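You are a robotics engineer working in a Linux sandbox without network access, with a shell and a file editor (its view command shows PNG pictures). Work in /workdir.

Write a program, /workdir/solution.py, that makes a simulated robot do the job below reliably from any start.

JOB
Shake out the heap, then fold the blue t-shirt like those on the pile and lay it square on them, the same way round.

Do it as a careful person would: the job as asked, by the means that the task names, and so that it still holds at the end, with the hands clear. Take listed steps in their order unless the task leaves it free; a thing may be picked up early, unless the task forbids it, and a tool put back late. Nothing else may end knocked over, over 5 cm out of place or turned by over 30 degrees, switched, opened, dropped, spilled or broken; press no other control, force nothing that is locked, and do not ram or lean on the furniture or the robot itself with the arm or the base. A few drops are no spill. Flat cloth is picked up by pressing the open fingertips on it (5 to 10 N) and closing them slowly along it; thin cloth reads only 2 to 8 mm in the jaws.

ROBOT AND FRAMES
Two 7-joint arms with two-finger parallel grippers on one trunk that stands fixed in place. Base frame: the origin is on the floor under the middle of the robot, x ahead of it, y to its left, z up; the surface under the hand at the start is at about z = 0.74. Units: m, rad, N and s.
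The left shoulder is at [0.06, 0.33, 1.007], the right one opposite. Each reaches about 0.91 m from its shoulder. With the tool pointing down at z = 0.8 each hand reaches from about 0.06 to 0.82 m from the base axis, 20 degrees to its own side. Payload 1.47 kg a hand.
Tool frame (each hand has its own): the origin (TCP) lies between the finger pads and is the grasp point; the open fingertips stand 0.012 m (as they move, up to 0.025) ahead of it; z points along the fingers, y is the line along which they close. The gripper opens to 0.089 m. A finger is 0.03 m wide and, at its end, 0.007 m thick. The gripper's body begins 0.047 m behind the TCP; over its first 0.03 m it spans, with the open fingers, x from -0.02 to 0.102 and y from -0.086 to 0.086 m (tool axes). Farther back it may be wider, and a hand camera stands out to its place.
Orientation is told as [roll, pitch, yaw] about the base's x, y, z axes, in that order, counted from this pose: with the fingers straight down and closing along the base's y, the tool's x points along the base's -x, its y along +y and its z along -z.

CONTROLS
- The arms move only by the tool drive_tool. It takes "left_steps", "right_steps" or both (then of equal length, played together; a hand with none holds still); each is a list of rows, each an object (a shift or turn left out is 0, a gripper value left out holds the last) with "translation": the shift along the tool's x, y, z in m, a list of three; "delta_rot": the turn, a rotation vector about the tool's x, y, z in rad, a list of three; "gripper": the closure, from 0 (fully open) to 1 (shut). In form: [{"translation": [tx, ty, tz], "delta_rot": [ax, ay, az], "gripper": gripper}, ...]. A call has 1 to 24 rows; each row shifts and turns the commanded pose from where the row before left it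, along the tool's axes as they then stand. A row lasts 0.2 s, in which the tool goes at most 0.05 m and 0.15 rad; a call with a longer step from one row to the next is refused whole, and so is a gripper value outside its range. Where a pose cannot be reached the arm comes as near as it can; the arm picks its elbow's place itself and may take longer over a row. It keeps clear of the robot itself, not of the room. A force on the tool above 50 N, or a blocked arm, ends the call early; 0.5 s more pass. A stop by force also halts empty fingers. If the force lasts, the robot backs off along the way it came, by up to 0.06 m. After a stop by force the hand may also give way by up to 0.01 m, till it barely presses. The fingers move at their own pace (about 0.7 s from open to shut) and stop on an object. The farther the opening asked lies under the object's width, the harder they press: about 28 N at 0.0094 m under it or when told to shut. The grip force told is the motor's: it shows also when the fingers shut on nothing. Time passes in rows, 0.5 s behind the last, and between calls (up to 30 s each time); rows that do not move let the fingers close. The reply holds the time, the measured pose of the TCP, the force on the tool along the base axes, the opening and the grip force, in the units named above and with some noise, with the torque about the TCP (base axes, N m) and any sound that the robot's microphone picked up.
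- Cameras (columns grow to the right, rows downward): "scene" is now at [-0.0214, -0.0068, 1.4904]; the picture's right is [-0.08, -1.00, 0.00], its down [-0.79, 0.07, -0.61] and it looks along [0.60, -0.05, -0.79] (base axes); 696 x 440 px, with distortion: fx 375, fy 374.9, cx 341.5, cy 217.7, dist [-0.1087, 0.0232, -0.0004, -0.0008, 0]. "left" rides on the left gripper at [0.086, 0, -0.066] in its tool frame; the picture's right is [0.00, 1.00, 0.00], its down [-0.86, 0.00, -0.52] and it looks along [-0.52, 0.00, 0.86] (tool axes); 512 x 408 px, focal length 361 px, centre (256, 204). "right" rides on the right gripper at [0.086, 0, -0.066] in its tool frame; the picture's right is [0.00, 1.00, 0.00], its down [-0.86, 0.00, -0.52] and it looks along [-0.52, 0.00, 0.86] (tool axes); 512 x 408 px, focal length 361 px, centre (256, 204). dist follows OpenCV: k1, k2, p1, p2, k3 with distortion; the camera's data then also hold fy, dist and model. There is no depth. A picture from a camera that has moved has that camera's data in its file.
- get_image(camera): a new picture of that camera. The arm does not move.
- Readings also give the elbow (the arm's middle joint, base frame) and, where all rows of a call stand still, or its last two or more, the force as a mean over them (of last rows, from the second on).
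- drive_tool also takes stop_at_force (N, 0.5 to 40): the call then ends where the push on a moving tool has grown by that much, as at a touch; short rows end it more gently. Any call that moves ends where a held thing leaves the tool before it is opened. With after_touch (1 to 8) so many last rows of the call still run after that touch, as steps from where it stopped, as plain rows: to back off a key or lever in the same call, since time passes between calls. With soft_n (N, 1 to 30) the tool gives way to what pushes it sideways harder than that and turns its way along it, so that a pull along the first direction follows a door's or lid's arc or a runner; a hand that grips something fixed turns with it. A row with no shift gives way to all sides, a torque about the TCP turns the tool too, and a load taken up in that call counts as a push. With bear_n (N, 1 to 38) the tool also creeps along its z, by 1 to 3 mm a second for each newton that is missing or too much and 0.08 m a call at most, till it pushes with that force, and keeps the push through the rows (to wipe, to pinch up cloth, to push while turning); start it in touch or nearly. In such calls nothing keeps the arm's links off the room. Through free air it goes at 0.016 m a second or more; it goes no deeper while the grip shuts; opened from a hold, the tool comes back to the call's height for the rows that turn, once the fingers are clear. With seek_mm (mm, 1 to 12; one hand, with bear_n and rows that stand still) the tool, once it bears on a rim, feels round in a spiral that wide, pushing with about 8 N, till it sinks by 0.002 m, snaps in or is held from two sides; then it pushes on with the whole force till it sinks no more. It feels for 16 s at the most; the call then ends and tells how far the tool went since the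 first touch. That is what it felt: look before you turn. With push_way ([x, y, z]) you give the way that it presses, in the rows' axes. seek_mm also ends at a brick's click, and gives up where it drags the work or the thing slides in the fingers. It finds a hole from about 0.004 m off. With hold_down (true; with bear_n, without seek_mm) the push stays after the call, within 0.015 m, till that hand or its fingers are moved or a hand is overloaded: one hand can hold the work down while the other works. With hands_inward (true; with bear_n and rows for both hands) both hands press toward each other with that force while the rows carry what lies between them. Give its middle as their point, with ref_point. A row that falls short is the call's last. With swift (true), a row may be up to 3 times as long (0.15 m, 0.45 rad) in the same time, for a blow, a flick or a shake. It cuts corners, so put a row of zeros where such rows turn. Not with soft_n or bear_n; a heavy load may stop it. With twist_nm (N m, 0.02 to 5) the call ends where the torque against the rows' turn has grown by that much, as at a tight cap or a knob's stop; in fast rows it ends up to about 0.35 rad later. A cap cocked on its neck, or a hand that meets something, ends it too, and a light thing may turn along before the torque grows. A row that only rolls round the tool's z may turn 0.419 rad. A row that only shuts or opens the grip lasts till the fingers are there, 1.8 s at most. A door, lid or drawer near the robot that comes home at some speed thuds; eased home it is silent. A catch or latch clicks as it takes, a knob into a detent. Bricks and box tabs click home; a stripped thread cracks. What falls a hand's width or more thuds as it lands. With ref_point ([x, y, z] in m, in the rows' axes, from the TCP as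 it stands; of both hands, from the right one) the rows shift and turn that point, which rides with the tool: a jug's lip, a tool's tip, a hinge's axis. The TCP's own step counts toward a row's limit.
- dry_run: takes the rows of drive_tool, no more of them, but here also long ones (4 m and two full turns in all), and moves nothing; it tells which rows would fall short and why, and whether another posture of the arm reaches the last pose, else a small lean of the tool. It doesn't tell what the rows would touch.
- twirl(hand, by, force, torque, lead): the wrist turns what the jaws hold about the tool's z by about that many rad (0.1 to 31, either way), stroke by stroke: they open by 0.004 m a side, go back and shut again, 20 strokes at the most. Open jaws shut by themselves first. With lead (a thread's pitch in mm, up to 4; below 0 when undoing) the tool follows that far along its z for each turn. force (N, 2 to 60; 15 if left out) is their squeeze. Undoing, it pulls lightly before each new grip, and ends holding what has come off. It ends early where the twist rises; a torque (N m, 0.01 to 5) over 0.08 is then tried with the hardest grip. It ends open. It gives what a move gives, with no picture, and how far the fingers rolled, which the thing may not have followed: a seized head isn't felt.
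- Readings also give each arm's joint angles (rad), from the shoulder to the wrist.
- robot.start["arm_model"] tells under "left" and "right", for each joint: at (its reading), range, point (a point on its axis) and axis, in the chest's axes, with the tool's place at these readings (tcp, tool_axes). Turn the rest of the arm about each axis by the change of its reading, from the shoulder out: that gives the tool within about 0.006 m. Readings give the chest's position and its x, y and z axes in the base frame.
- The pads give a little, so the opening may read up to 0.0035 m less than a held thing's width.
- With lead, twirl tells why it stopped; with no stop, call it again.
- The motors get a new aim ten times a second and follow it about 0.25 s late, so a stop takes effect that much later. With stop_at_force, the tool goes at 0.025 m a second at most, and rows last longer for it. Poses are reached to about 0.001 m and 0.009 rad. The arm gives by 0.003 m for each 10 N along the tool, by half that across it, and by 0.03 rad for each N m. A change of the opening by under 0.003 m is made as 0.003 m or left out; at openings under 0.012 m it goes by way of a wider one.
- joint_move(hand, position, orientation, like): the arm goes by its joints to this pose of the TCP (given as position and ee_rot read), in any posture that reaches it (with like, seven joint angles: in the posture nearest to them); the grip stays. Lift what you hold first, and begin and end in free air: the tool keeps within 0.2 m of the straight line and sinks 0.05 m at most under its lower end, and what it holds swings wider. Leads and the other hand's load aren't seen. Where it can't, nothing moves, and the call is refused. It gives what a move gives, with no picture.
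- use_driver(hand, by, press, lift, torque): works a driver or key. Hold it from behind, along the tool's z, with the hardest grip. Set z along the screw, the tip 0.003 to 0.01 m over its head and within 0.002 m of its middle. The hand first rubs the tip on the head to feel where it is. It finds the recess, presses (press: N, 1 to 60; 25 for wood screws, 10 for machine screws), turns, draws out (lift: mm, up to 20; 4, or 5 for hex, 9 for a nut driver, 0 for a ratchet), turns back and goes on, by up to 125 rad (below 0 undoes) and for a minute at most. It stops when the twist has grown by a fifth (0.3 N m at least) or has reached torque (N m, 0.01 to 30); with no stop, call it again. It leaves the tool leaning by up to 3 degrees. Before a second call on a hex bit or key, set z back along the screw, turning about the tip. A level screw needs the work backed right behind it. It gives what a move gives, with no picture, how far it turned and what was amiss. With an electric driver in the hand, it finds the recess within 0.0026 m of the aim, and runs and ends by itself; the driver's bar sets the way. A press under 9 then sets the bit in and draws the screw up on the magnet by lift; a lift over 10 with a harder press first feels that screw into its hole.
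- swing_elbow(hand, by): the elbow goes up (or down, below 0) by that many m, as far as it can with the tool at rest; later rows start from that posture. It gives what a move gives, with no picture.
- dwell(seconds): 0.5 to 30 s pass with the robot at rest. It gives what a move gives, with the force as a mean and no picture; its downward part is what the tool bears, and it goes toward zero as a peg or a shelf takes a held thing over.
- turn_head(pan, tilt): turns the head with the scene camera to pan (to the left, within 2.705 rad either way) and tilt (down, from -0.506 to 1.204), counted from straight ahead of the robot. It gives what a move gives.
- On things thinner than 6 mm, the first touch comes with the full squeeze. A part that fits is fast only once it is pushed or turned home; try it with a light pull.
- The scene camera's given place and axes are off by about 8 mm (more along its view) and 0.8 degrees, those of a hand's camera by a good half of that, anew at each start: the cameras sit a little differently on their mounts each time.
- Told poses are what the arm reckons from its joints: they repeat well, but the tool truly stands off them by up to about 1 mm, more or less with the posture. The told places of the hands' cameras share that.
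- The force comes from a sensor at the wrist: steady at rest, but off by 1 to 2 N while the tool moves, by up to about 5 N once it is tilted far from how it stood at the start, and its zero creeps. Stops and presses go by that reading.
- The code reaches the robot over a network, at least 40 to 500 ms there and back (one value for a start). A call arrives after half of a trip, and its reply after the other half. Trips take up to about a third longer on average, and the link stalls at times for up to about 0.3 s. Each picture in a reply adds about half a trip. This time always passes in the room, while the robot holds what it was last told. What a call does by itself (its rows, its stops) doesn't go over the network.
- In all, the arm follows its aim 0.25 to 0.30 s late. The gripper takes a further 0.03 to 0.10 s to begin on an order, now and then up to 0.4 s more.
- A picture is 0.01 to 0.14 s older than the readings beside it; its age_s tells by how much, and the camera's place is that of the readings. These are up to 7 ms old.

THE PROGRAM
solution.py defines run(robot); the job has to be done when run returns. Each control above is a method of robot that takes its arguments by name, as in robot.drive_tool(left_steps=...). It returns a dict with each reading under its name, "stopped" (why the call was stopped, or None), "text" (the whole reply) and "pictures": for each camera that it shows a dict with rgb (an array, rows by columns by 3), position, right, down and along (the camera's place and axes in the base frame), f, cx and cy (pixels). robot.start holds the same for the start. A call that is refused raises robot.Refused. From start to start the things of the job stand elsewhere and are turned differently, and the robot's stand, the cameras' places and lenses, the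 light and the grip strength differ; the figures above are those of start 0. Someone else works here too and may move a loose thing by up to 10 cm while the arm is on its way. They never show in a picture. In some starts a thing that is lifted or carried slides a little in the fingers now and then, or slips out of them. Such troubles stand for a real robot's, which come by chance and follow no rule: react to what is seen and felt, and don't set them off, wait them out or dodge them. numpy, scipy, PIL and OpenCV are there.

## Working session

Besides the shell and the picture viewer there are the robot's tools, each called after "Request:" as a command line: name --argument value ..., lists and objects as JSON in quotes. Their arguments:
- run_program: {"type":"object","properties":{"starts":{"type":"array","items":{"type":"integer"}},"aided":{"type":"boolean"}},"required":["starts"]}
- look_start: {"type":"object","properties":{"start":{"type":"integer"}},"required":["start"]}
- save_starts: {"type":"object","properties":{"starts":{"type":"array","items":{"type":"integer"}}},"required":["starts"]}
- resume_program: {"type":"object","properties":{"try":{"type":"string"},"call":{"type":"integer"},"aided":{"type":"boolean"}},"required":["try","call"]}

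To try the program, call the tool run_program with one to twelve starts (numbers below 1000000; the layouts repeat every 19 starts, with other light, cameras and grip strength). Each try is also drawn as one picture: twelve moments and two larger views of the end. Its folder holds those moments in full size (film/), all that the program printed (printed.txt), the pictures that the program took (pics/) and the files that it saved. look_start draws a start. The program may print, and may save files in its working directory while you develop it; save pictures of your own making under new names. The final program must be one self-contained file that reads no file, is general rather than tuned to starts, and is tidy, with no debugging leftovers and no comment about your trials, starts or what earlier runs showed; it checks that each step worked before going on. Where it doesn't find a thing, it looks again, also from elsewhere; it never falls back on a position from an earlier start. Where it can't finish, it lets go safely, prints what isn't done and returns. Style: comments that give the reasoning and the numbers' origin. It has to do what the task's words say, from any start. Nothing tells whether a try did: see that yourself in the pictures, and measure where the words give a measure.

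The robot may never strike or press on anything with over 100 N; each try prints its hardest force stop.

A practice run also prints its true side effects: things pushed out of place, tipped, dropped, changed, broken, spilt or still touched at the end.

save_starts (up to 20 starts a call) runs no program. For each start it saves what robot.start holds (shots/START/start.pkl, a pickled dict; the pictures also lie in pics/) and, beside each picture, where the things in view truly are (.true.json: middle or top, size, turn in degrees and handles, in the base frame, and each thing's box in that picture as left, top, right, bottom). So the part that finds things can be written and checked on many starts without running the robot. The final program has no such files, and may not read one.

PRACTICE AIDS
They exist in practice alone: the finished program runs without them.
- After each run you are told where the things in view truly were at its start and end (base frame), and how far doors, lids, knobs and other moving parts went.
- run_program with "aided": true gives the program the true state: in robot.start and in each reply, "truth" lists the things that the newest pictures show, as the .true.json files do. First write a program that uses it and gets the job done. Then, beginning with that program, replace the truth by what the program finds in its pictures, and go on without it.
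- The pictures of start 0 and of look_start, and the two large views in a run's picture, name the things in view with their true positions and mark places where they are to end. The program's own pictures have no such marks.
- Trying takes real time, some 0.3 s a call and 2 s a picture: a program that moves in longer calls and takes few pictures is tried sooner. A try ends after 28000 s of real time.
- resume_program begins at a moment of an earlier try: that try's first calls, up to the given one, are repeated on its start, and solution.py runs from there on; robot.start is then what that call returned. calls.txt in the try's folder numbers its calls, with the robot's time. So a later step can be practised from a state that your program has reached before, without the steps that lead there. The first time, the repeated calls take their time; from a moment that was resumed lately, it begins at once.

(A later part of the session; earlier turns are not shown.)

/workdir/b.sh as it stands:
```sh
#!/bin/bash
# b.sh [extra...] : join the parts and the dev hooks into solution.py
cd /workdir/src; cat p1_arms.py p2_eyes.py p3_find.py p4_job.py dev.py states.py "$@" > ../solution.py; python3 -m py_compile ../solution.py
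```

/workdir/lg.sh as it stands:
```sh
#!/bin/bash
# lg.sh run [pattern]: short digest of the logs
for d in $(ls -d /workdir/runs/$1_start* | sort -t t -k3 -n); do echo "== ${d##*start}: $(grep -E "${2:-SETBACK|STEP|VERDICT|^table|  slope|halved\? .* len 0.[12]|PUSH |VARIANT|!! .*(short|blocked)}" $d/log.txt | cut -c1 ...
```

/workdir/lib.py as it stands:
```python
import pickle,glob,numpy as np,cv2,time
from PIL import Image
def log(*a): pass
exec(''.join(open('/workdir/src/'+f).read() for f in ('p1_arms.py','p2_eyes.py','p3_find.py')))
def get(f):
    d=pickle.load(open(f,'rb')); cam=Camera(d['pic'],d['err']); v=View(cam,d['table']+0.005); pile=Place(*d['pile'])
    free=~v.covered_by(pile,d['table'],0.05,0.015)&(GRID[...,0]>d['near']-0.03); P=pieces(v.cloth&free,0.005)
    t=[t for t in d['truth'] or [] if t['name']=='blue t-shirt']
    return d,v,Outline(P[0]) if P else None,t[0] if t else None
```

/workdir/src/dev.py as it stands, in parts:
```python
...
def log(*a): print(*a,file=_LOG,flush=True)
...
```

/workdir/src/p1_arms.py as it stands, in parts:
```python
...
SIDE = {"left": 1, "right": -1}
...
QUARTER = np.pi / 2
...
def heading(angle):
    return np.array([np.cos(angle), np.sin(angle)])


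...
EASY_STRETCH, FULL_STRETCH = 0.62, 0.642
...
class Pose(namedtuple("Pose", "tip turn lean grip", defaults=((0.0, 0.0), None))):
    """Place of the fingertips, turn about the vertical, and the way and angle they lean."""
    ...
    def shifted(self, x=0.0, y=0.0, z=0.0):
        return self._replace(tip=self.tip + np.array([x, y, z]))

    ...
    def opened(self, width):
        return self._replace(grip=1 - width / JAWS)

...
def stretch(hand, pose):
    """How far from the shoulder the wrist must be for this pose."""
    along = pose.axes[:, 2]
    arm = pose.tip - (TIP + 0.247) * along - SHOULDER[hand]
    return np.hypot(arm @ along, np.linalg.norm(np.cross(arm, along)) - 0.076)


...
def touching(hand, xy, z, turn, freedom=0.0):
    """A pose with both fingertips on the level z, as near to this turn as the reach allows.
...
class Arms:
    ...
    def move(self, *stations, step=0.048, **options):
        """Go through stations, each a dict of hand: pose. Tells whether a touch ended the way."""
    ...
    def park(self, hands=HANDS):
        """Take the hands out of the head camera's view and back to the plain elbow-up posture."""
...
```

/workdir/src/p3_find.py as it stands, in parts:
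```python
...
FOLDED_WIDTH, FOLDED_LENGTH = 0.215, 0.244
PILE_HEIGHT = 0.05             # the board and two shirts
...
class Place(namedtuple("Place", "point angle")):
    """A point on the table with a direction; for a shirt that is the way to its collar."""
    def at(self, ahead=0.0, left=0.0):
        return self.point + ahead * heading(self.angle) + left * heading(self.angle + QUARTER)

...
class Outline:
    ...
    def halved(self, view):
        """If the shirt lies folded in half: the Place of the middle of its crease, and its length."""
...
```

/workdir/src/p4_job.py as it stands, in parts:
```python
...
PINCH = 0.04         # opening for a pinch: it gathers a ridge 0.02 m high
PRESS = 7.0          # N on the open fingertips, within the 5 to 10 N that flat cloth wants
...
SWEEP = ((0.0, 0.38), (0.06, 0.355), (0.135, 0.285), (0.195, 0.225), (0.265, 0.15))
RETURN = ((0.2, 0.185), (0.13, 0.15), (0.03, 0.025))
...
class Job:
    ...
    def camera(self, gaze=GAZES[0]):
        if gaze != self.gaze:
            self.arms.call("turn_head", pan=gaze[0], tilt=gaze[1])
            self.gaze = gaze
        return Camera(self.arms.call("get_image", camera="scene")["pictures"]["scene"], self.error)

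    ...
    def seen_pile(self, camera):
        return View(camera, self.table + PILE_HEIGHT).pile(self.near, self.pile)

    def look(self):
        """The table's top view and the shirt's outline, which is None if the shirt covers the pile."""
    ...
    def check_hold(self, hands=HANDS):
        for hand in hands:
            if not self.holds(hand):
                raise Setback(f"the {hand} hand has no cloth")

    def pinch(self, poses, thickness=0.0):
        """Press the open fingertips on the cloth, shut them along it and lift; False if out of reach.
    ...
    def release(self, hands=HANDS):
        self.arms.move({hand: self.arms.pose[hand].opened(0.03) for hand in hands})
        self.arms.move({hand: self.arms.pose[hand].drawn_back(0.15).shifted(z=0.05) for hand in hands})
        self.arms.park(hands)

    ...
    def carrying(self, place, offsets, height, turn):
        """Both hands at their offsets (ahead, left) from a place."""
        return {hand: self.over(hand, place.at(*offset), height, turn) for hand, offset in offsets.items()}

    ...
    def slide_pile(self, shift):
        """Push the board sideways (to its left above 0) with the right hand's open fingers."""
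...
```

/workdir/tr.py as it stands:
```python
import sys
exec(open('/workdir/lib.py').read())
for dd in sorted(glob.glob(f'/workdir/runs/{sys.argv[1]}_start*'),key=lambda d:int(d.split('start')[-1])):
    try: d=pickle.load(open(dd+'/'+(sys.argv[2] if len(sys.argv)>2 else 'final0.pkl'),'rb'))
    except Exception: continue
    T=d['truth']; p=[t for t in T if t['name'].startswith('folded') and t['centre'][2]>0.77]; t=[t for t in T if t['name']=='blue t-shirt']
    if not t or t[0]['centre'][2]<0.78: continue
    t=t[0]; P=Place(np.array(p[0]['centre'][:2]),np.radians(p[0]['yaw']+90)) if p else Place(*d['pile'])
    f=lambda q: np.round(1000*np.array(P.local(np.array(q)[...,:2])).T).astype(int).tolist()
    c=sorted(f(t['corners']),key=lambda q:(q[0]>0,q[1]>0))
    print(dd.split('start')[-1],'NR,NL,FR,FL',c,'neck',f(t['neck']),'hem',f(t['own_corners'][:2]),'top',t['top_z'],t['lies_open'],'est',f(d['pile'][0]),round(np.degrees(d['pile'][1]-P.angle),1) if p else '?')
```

Request:
run_program --starts '[100,101,102,103,104,105,106,107,108,109,110,111]' --aided true

```text
start 100: the program ran to its end; ended at 269 s after 115 calls; force stops 0; side effects: none; picture: runs/033_start100/film.png
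truly, at the start (base frame, m): blue t-shirt middle [0.529, -0.112, 0.775], its own corners (two of the hem, then the upper outer ends) [[0.559, -0.17, 0.741], [0.507, -0.123, 0.741], [0.529, -0.004, 0.741], [0.565, -0.084, 0.741]], the middle of its top edge [0.549, -0.094, 0.816], 17% lying open; folded blue t-shirt middle [0.425, -0.427, 0.78], turned -98.0 degrees; folded blue t-shirt middle [0.434, -0.431, 0.759], turned -100.0 degrees; shirt board middle [0.431, -0.425, 0.744], turned -99.0 degrees
truly, at the end (base frame, m): blue t-shirt middle [0.425, -0.418, 0.802], its own corners (two of the hem, then the upper outer ends) [[0.542, -0.396, 0.792], [0.529, -0.444, 0.792], [0.455, -0.37, 0.791], [0.45, -0.431, 0.812]], the middle of its top edge [0.549, -0.43, 0.798], 28% lying open; folded blue t-shirt middle [0.426, -0.426, 0.78], turned -96.0 degrees; folded blue t-shirt middle [0.435, -0.429, 0.759], turned -99.0 degrees; shirt board middle [0.432, -0.424, 0.744], turned -98.0 degrees
Done: the shirt lies folded on the pile.

start 101: the program ran to its end; ended at 328 s after 117 calls; force stops 0; side effects: none; picture: runs/033_start101/film.png
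truly, at the start (base frame, m): blue t-shirt middle [0.549, -0.273, 0.775], its own corners (two of the hem, then the upper outer ends) [[0.574, -0.334, 0.741], [0.526, -0.283, 0.741], [0.558, -0.166, 0.741], [0.587, -0.249, 0.741]], the middle of its top edge [0.571, -0.257, 0.816], 17% lying open; folded blue t-shirt middle [0.437, -0.57, 0.78], turned -94.0 degrees; folded blue t-shirt middle [0.446, -0.571, 0.759], turned -97.0 degrees; shirt board middle [0.443, -0.568, 0.744], turned -96.0 degrees
truly, at the end (base frame, m): blue t-shirt middle [0.434, -0.562, 0.803], its own corners (two of the hem, then the upper outer ends) [[0.545, -0.521, 0.792], [0.535, -0.58, 0.792], [0.455, -0.515, 0.791], [0.469, -0.594, 0.8]], the middle of its top edge [0.556, -0.576, 0.792], 27% lying open; folded blue t-shirt middle [0.441, -0.569, 0.78], turned -93.0 degrees; folded blue t-shirt middle [0.45, -0.569, 0.759], turned -95.0 degrees; shirt board middle [0.446, -0.567, 0.744], turned -94.0 degrees
Done: the shirt lies folded on the pile.

start 102: the program ran to its end; ended at 280 s after 115 calls; force stops 0; side effects: none; picture: runs/033_start102/film.png
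truly, at the start (base frame, m): blue t-shirt middle [0.651, -0.083, 0.775], its own corners (two of the hem, then the upper outer ends) [[0.672, -0.144, 0.741], [0.628, -0.091, 0.741], [0.666, 0.024, 0.741], [0.691, -0.061, 0.741]], the middle of its top edge [0.674, -0.068, 0.816], 17% lying open; folded blue t-shirt middle [0.544, -0.357, 0.78], turned -85.0 degrees; folded blue t-shirt middle [0.556, -0.349, 0.759], turned -88.0 degrees; shirt board middle [0.549, -0.354, 0.744], turned -87.0 degrees
truly, at the end (base frame, m): blue t-shirt middle [0.531, -0.356, 0.801], its own corners (two of the hem, then the upper outer ends) [[0.643, -0.286, 0.792], [0.62, -0.352, 0.792], [0.546, -0.307, 0.792], [0.561, -0.361, 0.808]], the middle of its top edge [0.662, -0.347, 0.792], 30% lying open; folded blue t-shirt middle [0.545, -0.356, 0.78], turned -83.0 degrees; folded blue t-shirt middle [0.557, -0.347, 0.759], turned -86.0 degrees; shirt board middle [0.55, -0.353, 0.744], turned -85.0 degrees
Done: the shirt lies folded on the pile.

start 103: the program ran to its end; ended at 245 s after 103 calls; force stops 0; side effects: none; picture: runs/033_start103/film.png
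truly, at the start (base frame, m): blue t-shirt middle [0.491, -0.087, 0.775], its own corners (two of the hem, then the upper outer ends) [[0.502, -0.151, 0.741], [0.466, -0.091, 0.741], [0.523, 0.016, 0.741], [0.533, -0.071, 0.741]], the middle of its top edge [0.516, -0.076, 0.816], 17% lying open; folded blue t-shirt middle [0.45, -0.354, 0.78], turned -90.0 degrees; folded blue t-shirt middle [0.459, -0.351, 0.759], turned -93.0 degrees; shirt board middle [0.456, -0.351, 0.744], turned -91.0 degrees
truly, at the end (base frame, m): blue t-shirt middle [0.44, -0.345, 0.803], its own corners (two of the hem, then the upper outer ends) [[0.553, -0.315, 0.792], [0.537, -0.349, 0.792], [0.455, -0.287, 0.791], [0.472, -0.365, 0.804]], the middle of its top edge [0.566, -0.36, 0.797], 27% lying open; folded blue t-shirt middle [0.451, -0.354, 0.78], turned -90.0 degrees; folded blue t-shirt middle [0.459, -0.351, 0.759], turned -93.0 degrees; shirt board middle [0.456, -0.351, 0.744], turned -91.0 degrees
Done: the shirt lies folded on the pile.

start 104: the program ran to its end; ended at 275 s after 106 calls; force stops 0; side effects: none; picture: runs/033_start104/film.png
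truly, at the start (base frame, m): blue t-shirt middle [0.487, -0.068, 0.775], its own corners (two of the hem, then the upper outer ends) [[0.483, -0.134, 0.741], [0.462, -0.067, 0.741], [0.541, 0.025, 0.741], [0.532, -0.063, 0.741]], the middle of its top edge [0.514, -0.063, 0.816], 17% lying open; folded blue t-shirt middle [0.443, -0.368, 0.78], turned -82.0 degrees; folded blue t-shirt middle [0.455, -0.357, 0.759], turned -85.0 degrees; shirt board middle [0.448, -0.364, 0.744], turned -84.0 degrees
truly, at the end (base frame, m): blue t-shirt middle [0.438, -0.365, 0.802], its own corners (two of the hem, then the upper outer ends) [[0.539, -0.317, 0.792], [0.555, -0.374, 0.792], [0.453, -0.308, 0.791], [0.475, -0.391, 0.804]], the middle of its top edge [0.56, -0.357, 0.802], 27% lying open; folded blue t-shirt middle [0.443, -0.368, 0.78], turned -82.0 degrees; folded blue t-shirt middle [0.455, -0.357, 0.759], turned -85.0 degrees; shirt board middle [0.448, -0.364, 0.744], turned -84.0 degrees
Done: the shirt lies folded on the pile.

start 105: the program ran to its end; ended at 260 s after 106 calls; force stops 0; side effects: none; picture: runs/033_start105/film.png
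truly, at the start (base frame, m): blue t-shirt middle [0.553, -0.048, 0.775], its own corners (two of the hem, then the upper outer ends) [[0.559, -0.113, 0.741], [0.528, -0.05, 0.741], [0.593, 0.052, 0.741], [0.597, -0.036, 0.741]], the middle of its top edge [0.579, -0.038, 0.816], 17% lying open; folded blue t-shirt middle [0.503, -0.324, 0.78], turned -91.0 degrees; folded blue t-shirt middle [0.512, -0.321, 0.759], turned -93.0 degrees; shirt board middle [0.509, -0.322, 0.744], turned -92.0 degrees
truly, at the end (base frame, m): blue t-shirt middle [0.505, -0.32, 0.802], its own corners (two of the hem, then the upper outer ends) [[0.619, -0.271, 0.792], [0.609, -0.324, 0.792], [0.526, -0.276, 0.791], [0.529, -0.351, 0.805]], the middle of its top edge [0.629, -0.324, 0.801], 28% lying open; folded blue t-shirt middle [0.503, -0.324, 0.78], turned -91.0 degrees; folded blue t-shirt middle [0.512, -0.321, 0.759], turned -93.0 degrees; shirt board middle [0.509, -0.322, 0.744], turned -92.0 degrees
Done: the shirt lies folded on the pile.

start 106: the program ran to its end; ended at 280 s after 121 calls; force stops 0; side effects: none; picture: runs/033_start106/film.png
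truly, at the start (base frame, m): blue t-shirt middle [0.535, -0.099, 0.775], its own corners (two of the hem, then the upper outer ends) [[0.557, -0.16, 0.741], [0.512, -0.107, 0.741], [0.55, 0.008, 0.741], [0.575, -0.077, 0.741]], the middle of its top edge [0.558, -0.084, 0.816], 17% lying open; folded blue t-shirt middle [0.469, -0.439, 0.78], turned -72.0 degrees; folded blue t-shirt middle [0.478, -0.426, 0.759], turned -74.0 degrees; shirt board middle [0.474, -0.435, 0.744], turned -73.0 degrees
truly, at the end (base frame, m): blue t-shirt middle [0.456, -0.44, 0.801], its own corners (two of the hem, then the upper outer ends) [[0.542, -0.361, 0.792], [0.551, -0.43, 0.792], [0.445, -0.398, 0.791], [0.502, -0.441, 0.796]], the middle of its top edge [0.581, -0.398, 0.792], 30% lying open; folded blue t-shirt middle [0.471, -0.437, 0.78], turned -70.0 degrees; folded blue t-shirt middle [0.48, -0.425, 0.759], turned -72.0 degrees; shirt board middle [0.475, -0.432, 0.744], turned -71.0 degrees
Done: the shirt lies folded on the pile.

start 107: the program ran to its end; ended at 251 s after 102 calls; force stops 0; side effects: none; picture: runs/033_start107/film.png
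truly, at the start (base frame, m): blue t-shirt middle [0.584, 0.042, 0.775], its own corners (two of the hem, then the upper outer ends) [[0.619, -0.013, 0.741], [0.563, 0.028, 0.741], [0.574, 0.149, 0.741], [0.617, 0.072, 0.741]], the middle of its top edge [0.603, 0.061, 0.816], 17% lying open; folded blue t-shirt middle [0.514, -0.293, 0.78], turned -71.0 degrees; folded blue t-shirt middle [0.523, -0.281, 0.759], turned -73.0 degrees; shirt board middle [0.519, -0.289, 0.744], turned -72.0 degrees
truly, at the end (base frame, m): blue t-shirt middle [0.505, -0.296, 0.802], its own corners (two of the hem, then the upper outer ends) [[0.59, -0.22, 0.792], [0.595, -0.271, 0.792], [0.499, -0.233, 0.791], [0.547, -0.293, 0.808]], the middle of its top edge [0.629, -0.259, 0.79], 29% lying open; folded blue t-shirt middle [0.514, -0.293, 0.78], turned -71.0 degrees
Done: the shirt lies folded on the pile.

start 108: the program ran to its end; ended at 259 s after 104 calls; force stops 0; side effects: none; picture: runs/033_start108/film.png
truly, at the start (base frame, m): blue t-shirt middle [0.586, -0.083, 0.775], its own corners (two of the hem, then the upper outer ends) [[0.614, -0.142, 0.741], [0.564, -0.094, 0.741], [0.59, 0.024, 0.741], [0.623, -0.057, 0.741]], the middle of its top edge [0.607, -0.066, 0.816], 17% lying open; folded blue t-shirt middle [0.493, -0.367, 0.78], turned -95.0 degrees; folded blue t-shirt middle [0.502, -0.368, 0.759], turned -97.0 degrees; shirt board middle [0.499, -0.364, 0.744], turned -96.0 degrees
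truly, at the end (base frame, m): blue t-shirt middle [0.487, -0.359, 0.803], its own corners (two of the hem, then the upper outer ends) [[0.586, -0.326, 0.793], [0.581, -0.373, 0.791], [0.506, -0.303, 0.791], [0.522, -0.369, 0.81]], the middle of its top edge [0.609, -0.375, 0.791], 27% lying open; folded blue t-shirt middle [0.493, -0.367, 0.78], turned -95.0 degrees; folded blue t-shirt middle [0.502, -0.368, 0.759], turned -97.0 degrees; shirt board middle [0.499, -0.364, 0.744], turned -96.0 degrees
Done: the shirt lies folded on the pile.

start 109: the program ran to its end; ended at 248 s after 103 calls; force stops 0; side effects: none; picture: runs/033_start109/film.png
truly, at the start (base frame, m): blue t-shirt middle [0.563, 0.158, 0.775], its own corners (two of the hem, then the upper outer ends) [[0.583, 0.095, 0.741], [0.54, 0.15, 0.741], [0.582, 0.264, 0.741], [0.604, 0.179, 0.741]], the middle of its top edge [0.587, 0.172, 0.816], 17% lying open; folded blue t-shirt middle [0.469, -0.216, 0.78], turned -100.0 degrees; folded blue t-shirt middle [0.479, -0.22, 0.759], turned -102.0 degrees; shirt board middle [0.475, -0.214, 0.744], turned -101.0 degrees
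truly, at the end (base frame, m): blue t-shirt middle [0.455, -0.211, 0.802], its own corners (two of the hem, then the upper outer ends) [[0.556, -0.184, 0.792], [0.547, -0.235, 0.793], [0.468, -0.171, 0.791], [0.486, -0.239, 0.801]], the middle of its top edge [0.574, -0.247, 0.793], 28% lying open
Done: the shirt lies folded on the pile.

start 110: the program ran to its end; ended at 285 s after 121 calls; force stops 0; side effects: none; picture: runs/033_start110/film.png
truly, at the start (base frame, m): blue t-shirt middle [0.572, -0.01, 0.775], its own corners (two of the hem, then the upper outer ends) [[0.598, -0.069, 0.741], [0.549, -0.02, 0.741], [0.577, 0.098, 0.741], [0.609, 0.016, 0.741]], the middle of its top edge [0.593, 0.007, 0.816], 17% lying open; folded blue t-shirt middle [0.474, -0.378, 0.78], turned -67.0 degrees; folded blue t-shirt middle [0.482, -0.368, 0.759], turned -70.0 degrees; shirt board middle [0.478, -0.373, 0.744], turned -68.0 degrees
truly, at the end (base frame, m): blue t-shirt middle [0.464, -0.384, 0.802], its own corners (two of the hem, then the upper outer ends) [[0.547, -0.3, 0.792], [0.563, -0.351, 0.792], [0.458, -0.332, 0.791], [0.498, -0.378, 0.808]], the middle of its top edge [0.576, -0.333, 0.794], 29% lying open; folded blue t-shirt middle [0.477, -0.382, 0.78], turned -65.0 degrees; folded blue t-shirt middle [0.484, -0.374, 0.759], turned -68.0 degrees; shirt board middle [0.481, -0.377, 0.744], turned -66.0 degrees
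Done: the shirt lies folded on the pile.

start 111: the program ran to its end; ended at 254 s after 108 calls; force stops 0; side effects: none; picture: runs/033_start111/film.png
truly, at the start (base frame, m): blue t-shirt middle [0.533, 0.03, 0.775], its own corners (two of the hem, then the upper outer ends) [[0.569, -0.024, 0.741], [0.512, 0.016, 0.741], [0.519, 0.137, 0.741], [0.565, 0.062, 0.741]], the middle of its top edge [0.551, 0.05, 0.816], 17% lying open; folded blue t-shirt middle [0.381, -0.335, 0.78], turned -90.0 degrees; folded blue t-shirt middle [0.39, -0.332, 0.759], turned -93.0 degrees; shirt board middle [0.387, -0.332, 0.744], turned -91.0 degrees
truly, at the end (base frame, m): blue t-shirt middle [0.372, -0.327, 0.802], its own corners (two of the hem, then the upper outer ends) [[0.491, -0.283, 0.792], [0.45, -0.324, 0.792], [0.386, -0.279, 0.791], [0.407, -0.353, 0.804]], the middle of its top edge [0.501, -0.329, 0.794], 29% lying open; folded blue t-shirt middle [0.381, -0.335, 0.78], turned -90.0 degrees; folded blue t-shirt middle [0.39, -0.332, 0.759], turned -93.0 degrees; shirt board middle [0.387, -0.332, 0.744], turned -91.0 degrees
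Done: the shirt lies folded on the pile.
```

```bash
cd /workdir; ./lg.sh 033 'SETBACK|VARIANT|CWD|PUSH |halved\? .* len 0.[12]|!! .*(short|blocked)'; python3 tr.py 033; python3 tr.py 033 final1.pkl | grep -o 'top [0-9.]*' | tr '\n' ' '; python3 fin.py 033
```

```text
== 100: halved? slope 0.6 crease -0.05 len 0.246 rough 0.0006 ang -88.5|PUSH 0.01|halved? slope 0.6 crease -0.05 len 0.246 rough 0.0006 ang -88.5|CWD /workdir/runs/033_start100|VARIANT dl0.03 sh0.05|
== 101: halved? slope -0.8 crease -0.054 len 0.249 rough 0.0012 ang -90.4|PUSH 0.17|halved? slope -0.8 crease -0.054 len 0.251 rough 0.0012 ang -90.4|CWD /workdir/runs/033_start101|VARIANT dl0.04 sh0.0|
== 102: halved? slope 1.2 crease -0.053 len 0.249 rough 0.002 ang -87.6|PUSH 0.02|halved? slope 1.2 crease -0.053 len 0.249 rough 0.002 ang -87.6|CWD /workdir/runs/033_start102|VARIANT dl0.02 sh0.0|
== 103: halved? slope -0.2 crease -0.054 len 0.248 rough 0.0019 ang -89.9|CWD /workdir/runs/033_start103|VARIANT dl0.04 sh0.05|
== 104: halved? slope -1.2 crease -0.053 len 0.247 rough 0.001 ang -90.5|CWD /workdir/runs/033_start104|VARIANT dl0.04 sh0.05|
== 105: halved? slope 0.6 crease -0.05 len 0.245 rough 0.0007 ang -87.7|CWD /workdir/runs/033_start105|VARIANT dl0.03 sh0.0|
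== 106: halved? slope -0.8 crease -0.057 len 0.254 rough 0.0017 ang -89.4|PUSH 0.1|halved? slope -0.7 crease -0.057 len 0.254 rough 0.0017 ang -89.4|CWD /workdir/runs/033_start106|VARIANT dl0.02 sh0.05|
== 107: halved? slope -1.4 crease -0.056 len 0.25 rough 0.001 ang -89.0|CWD /workdir/runs/033_start107|VARIANT dl0.04 sh0.05|
== 108: halved? slope -0.3 crease -0.058 len 0.252 rough 0.0014 ang -89.5|CWD /workdir/runs/033_start108|VARIANT dl0.04 sh0.0|
== 109: halved? slope -1.9 crease -0.056 len 0.247 rough 0.0017 ang -89.4|CWD /workdir/runs/033_start109|VARIANT dl0.02 sh0.0|
== 110: halved? slope 0.2 crease -0.051 len 0.245 rough 0.001 ang -89.6|PUSH 0.05|halved? slope 0.4 crease -0.051 len 0.245 rough 0.0005 ang -89.6|CWD /workdir/runs/033_start110|VARIANT dl0.03 sh0.0|
== 111: halved? slope 2.4 crease -0.055 len 0.252 rough 0.0012 ang -89.4|CWD /workdir/runs/033_start111|VARIANT dl0.04 sh0.05|
100 NR,NL,FR,FL [[-99, -72], [-114, 97], [114, -93], [114, 101]] neck [123, 9] hem [[113, 41], [103, -7]] top 0.85 0.27 est [-1, -1] -1.4
101 NR,NL,FR,FL [[-90, -79], [-126, 88], [109, -93], [101, 100]] neck [115, 0] hem [[102, 53], [94, -6]] top 0.849 0.26 est [-2, 1] -1.2
102 NR,NL,FR,FL [[-126, -105], [-111, 105], [100, -106], [104, 99]] neck [117, -3] hem [[105, 59], [75, -4]] top 0.836 0.29 est [-2, -2] -1.0
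103 NR,NL,FR,FL [[-113, -84], [-116, 96], [100, -98], [107, 101]] neck [118, -5] hem [[104, 39], [87, 5]] top 0.845 0.26 est [1, -1] -0.7
104 NR,NL,FR,FL [[-97, -75], [-121, 85], [112, -97], [102, 104]] neck [120, -3] hem [[102, 37], [110, -22]] top 0.837 0.26 est [1, -3] -0.8
105 NR,NL,FR,FL [[-93, -83], [-112, 94], [126, -84], [116, 106]] neck [126, 4] hem [[115, 55], [106, 2]] top 0.842 0.26 est [0, -2] 0.1
106 NR,NL,FR,FL [[-124, -106], [-122, 94], [96, -104], [107, 99]] neck [118, -1] hem [[95, 46], [78, -21]] top 0.83 0.29 est [0, -1] -1.1
107 NR,NL,FR,FL [[-117, -103], [-119, 85], [113, -99], [107, 95]] neck [120, -5] hem [[96, 44], [83, -7]] top 0.835 0.28 est [2, -5] 0.5
108 NR,NL,FR,FL [[-98, -75], [-113, 96], [110, -91], [105, 107]] neck [117, 3] hem [[89, 49], [88, 2]] top 0.846 0.26 est [0, -1] 0.4
109 NR,NL,FR,FL [[-111, -90], [-120, 95], [89, -101], [104, 104]] neck [109, -11] hem [[79, 46], [79, -5]] top 0.849 0.27 est [0, -2] -0.3
110 NR,NL,FR,FL [[-116, -100], [-119, 99], [101, -101], [104, 103]] neck [113, 3] hem [[99, 44], [92, -10]] top 0.834 0.28 est [2, 2] -1.2
111 NR,NL,FR,FL [[-106, -95], [-114, 98], [104, -96], [104, 108]] neck [120, 6] hem [[110, 52], [69, 11]] top 0.844 0.28 est [1, -1] -0.7
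top 0.83 top 0.831 top 0.824 top 0.827 top 0.828 top 0.828 top 0.823 top 0.826 top 0.833 top 0.829 top 0.823 top 0.828 
```

View /workdir/pics/s.png

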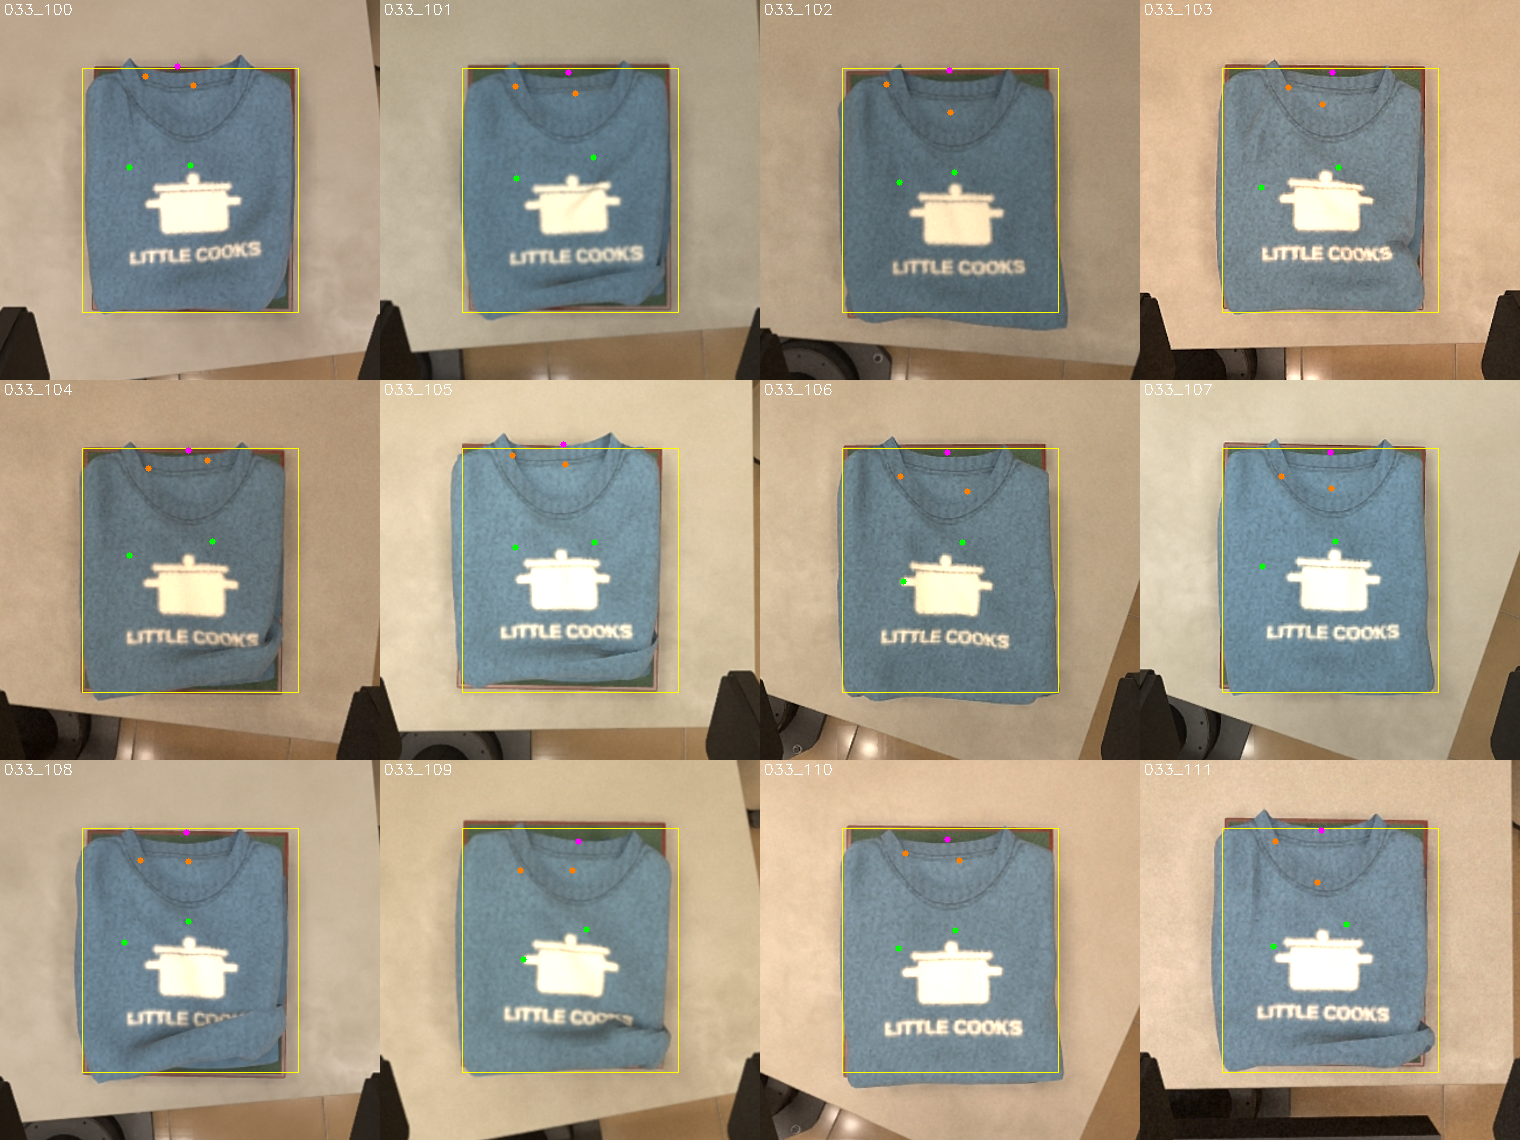

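```bash
cd /workdir; python3 fin.py 033 100,102,103,105,106,107,108,110 final1.pkl; python3 tr.py 033 final1.pkl | cut -c1-100
```

```text
100 NR,NL,FR,FL [[-113, -63], [-115, 98], [115, -92], [114, 102]] neck [123, 9] hem [[112, 42], [104
101 NR,NL,FR,FL [[-104, -73], [-119, 95], [109, -94], [101, 104]] neck [115, -1] hem [[101, 53], [94
102 NR,NL,FR,FL [[-127, -105], [-105, 111], [99, -108], [93, 111]] neck [117, -5] hem [[106, 58], [7
103 NR,NL,FR,FL [[-118, -88], [-119, 101], [98, -99], [104, 103]] neck [115, -6] hem [[102, 39], [86
104 NR,NL,FR,FL [[-97, -79], [-113, 91], [112, -97], [100, 103]] neck [117, -5] hem [[102, 37], [110
105 NR,NL,FR,FL [[-93, -86], [-114, 94], [126, -84], [116, 106]] neck [126, 2] hem [[115, 55], [106,
106 NR,NL,FR,FL [[-124, -108], [-111, 105], [96, -104], [105, 104]] neck [117, -1] hem [[93, 47], [7
107 NR,NL,FR,FL [[-121, -104], [-112, 96], [113, -99], [107, 98]] neck [120, -5] hem [[96, 44], [84,
108 NR,NL,FR,FL [[-98, -76], [-107, 101], [109, -92], [104, 108]] neck [116, 2] hem [[89, 49], [88, 
109 NR,NL,FR,FL [[-115, -94], [-123, 98], [89, -102], [102, 104]] neck [108, -12] hem [[79, 46], [79
110 NR,NL,FR,FL [[-117, -99], [-125, 94], [100, -102], [102, 105]] neck [110, 3] hem [[98, 45], [91,
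111 NR,NL,FR,FL [[-106, -95], [-114, 102], [104, -96], [103, 110]] neck [120, 6] hem [[110, 52], [69
```

View /workdir/pics/s.png

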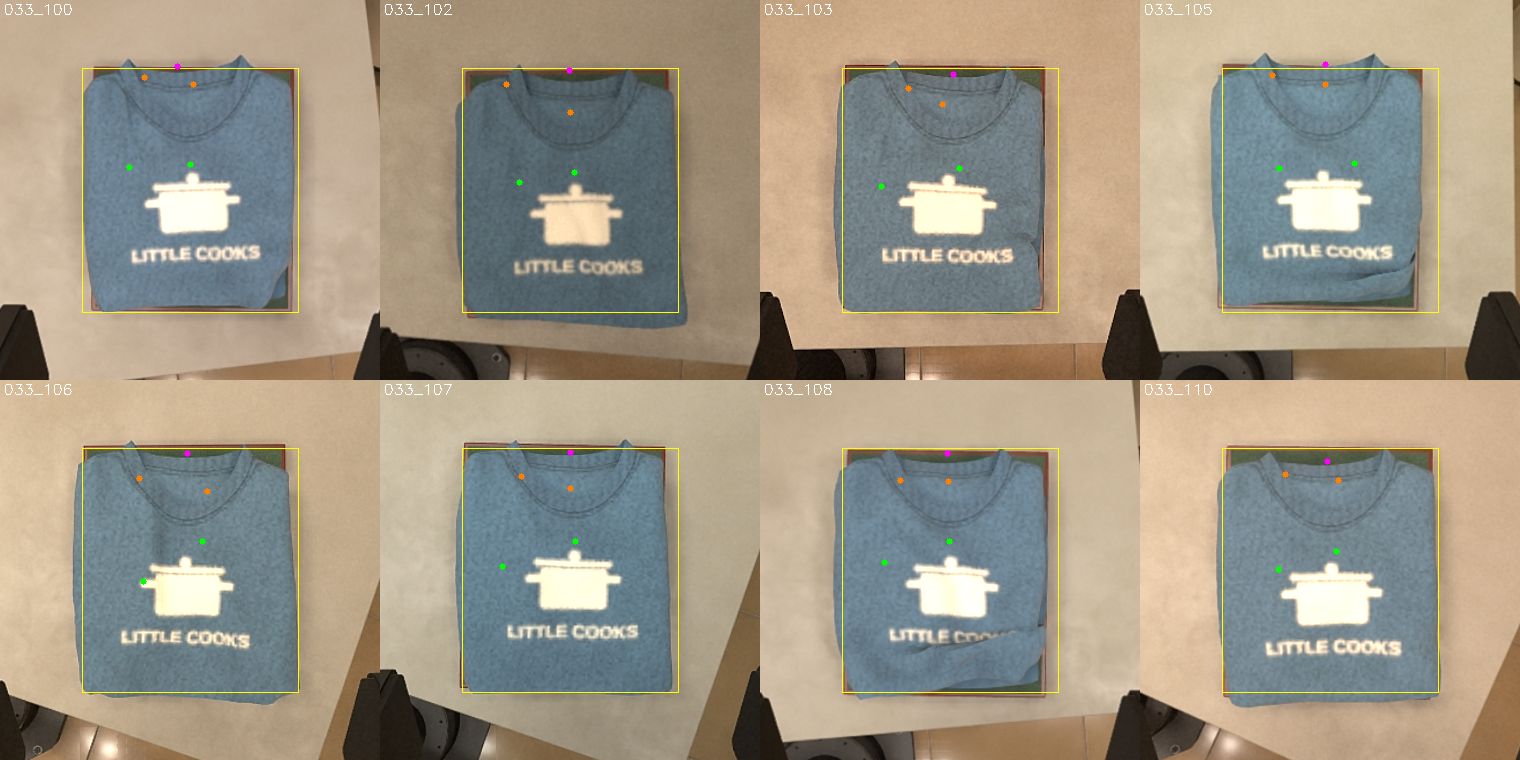

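```bash
cd /workdir; cat > src/x1.py <<'E'
import os
START=int(os.getcwd().split('start')[-1])
V=dict(held_l=0.013,fold=0.1015,sweep=SWEEP,ret=RETURN,shake=0,lean=0.0,taut=0.001,press=7.0,ahead=0.006,crease=False,beta=0.7,shoulder=0.043)
def _left(pile,tip):
    way=heading(pile.angle-QUARTER+V['lean'])
    poses=[Pose(tip,pile.angle,b*way) for b in np.arange(V['beta'],1.45,0.04)]
    return next((p for p in poses if stretch('left',p)<EASY_STRETCH),min(poses,key=lambda p:stretch('left',p)))
def _over_pile(self,pile,offsets,right,height,dl=0.0,dh=0.0):
    place = Place(pile.at(V['ahead']*min(1,0.4+height*4), FOLDED_WIDTH / 2 - right), pile.angle)
    poses = self.carrying(place, offsets, PILE_HEIGHT + height, pile.angle)
    rp = poses["right"]
    return {"left": _left(pile,poses['left'].tip+np.array([*(dl*heading(pile.angle+QUARTER)),dh])),
            "right": rp._replace(lean=rp.lean + min(2 * height, 0.3) * heading(pile.angle + QUARTER))}
def lacking_reach(self):
    for shift in np.arange(0, 0.35, 0.01):
        pile=Place(self.pile.at(0,shift),self.pile.angle)
        if stretch('left',_over_pile(self,pile,{'left':(-0.11,0),'right':(0.08,0)},*V['sweep'][-1])['left'])<FULL_STRETCH: break
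    return shift
Job.lacking_reach=lacking_reach
def pat(self,hand,spots,z,turn,rise=0.045):
    poses=[p.opened(PINCH) for p in (touching(hand,s,z,turn) for s in spots) if p]
    self.arms.move({hand:poses[0].shifted(z=0.14)},*({hand:q} for p in poses for q in (p.shifted(z=rise),p.shifted(z=0.01),p,p,p.shifted(z=rise))),{hand:poses[-1].shifted(z=0.14)})
    self.arms.park([hand])
def fold_onto_pile(self, view, shirt):
    global PRESS
    crease, length = shirt.halved(view)
    if not crease or not -2.0 < crease.angle < 0.3: return False
    if (shift := self.lacking_reach()) > 0:
        log('PUSH', shift); self.slide_pile(shift + 0.015); return True
    if V['crease']:
        V['crease']=False
        pat(self,'left',[crease.at(0.016,l) for l in (-0.135,-0.045,0.045,0.135)],self.table+0.002,crease.angle); log('CREASED')
        return fold_onto_pile(self,*self.look())
    log('VARIANT',V.get('name'))
    held = {"left": V['held_l'], "right": length - V['shoulder']}; fold=V['fold']; PRESS=V['press']
    if not self.pinch({hand: touching(hand, crease.at(ahead, fold), self.table + 0.003, crease.angle) for hand, ahead in held.items()}): return False
    offsets = {hand: np.array([ahead - length / 2 - V['taut'] * SIDE[hand], 0]) for hand, ahead in held.items()}
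    middle = crease.at(length / 2)
    halfway = (middle + self.pile.at(0, FOLDED_WIDTH / 2)) / 2
    self.arms.move(*(self.carrying(Place(point, angle), offsets, height, angle) for point, angle, height in (
        (crease.at(length / 2, 0.7 * fold), crease.angle, 0.15), (middle, crease.angle, 0.33),
        (halfway, (crease.angle + self.pile.angle) / 2, 0.43))))
    self.check_hold()
    if V['shake']:
        rest = dict(self.arms.pose); dip = {h: p.shifted(z=-V['shake']) for h, p in rest.items()}
        self.arms.move(*[dip, rest] * 3, step=0.14, swift=True)
    self.pile = self.seen_pile(self.camera()) or self.pile
    self.arms.move(*(_over_pile(self,self.pile, offsets, *station) for station in V['sweep']), step=0.04)
    self.arms.move(*(_over_pile(self,self.pile, offsets, *station) for station in V['ret']), step=0.035)
    self.check_hold()
    self.release()
    return True
Job.fold_onto_pile=fold_onto_pile
E
cat > src/v.py <<'E'
dl=0.025
V.update(sweep=((0.0, 0.38,0.4*dl), (0.06, 0.355,0.9*dl), (0.135, 0.285,dl), (0.195, 0.225,dl), (0.265, 0.15,0.5*dl)),
      ret=((0.2, 0.185,0.5*dl), (0.13, 0.15,0.3*dl), (0.025, 0.025)))
V.update([dict(name='A out',lean=-0.2),dict(name='B across+crease',lean=0.0,crease=True),dict(name='C out+crease',lean=-0.2,crease=True)][[114,115,116,119,120,122,123,124,127,128,130,121].index(START)%3])
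NO_BACK=False
E
./b.sh x1.py v.py
```

```text
(no output)
```

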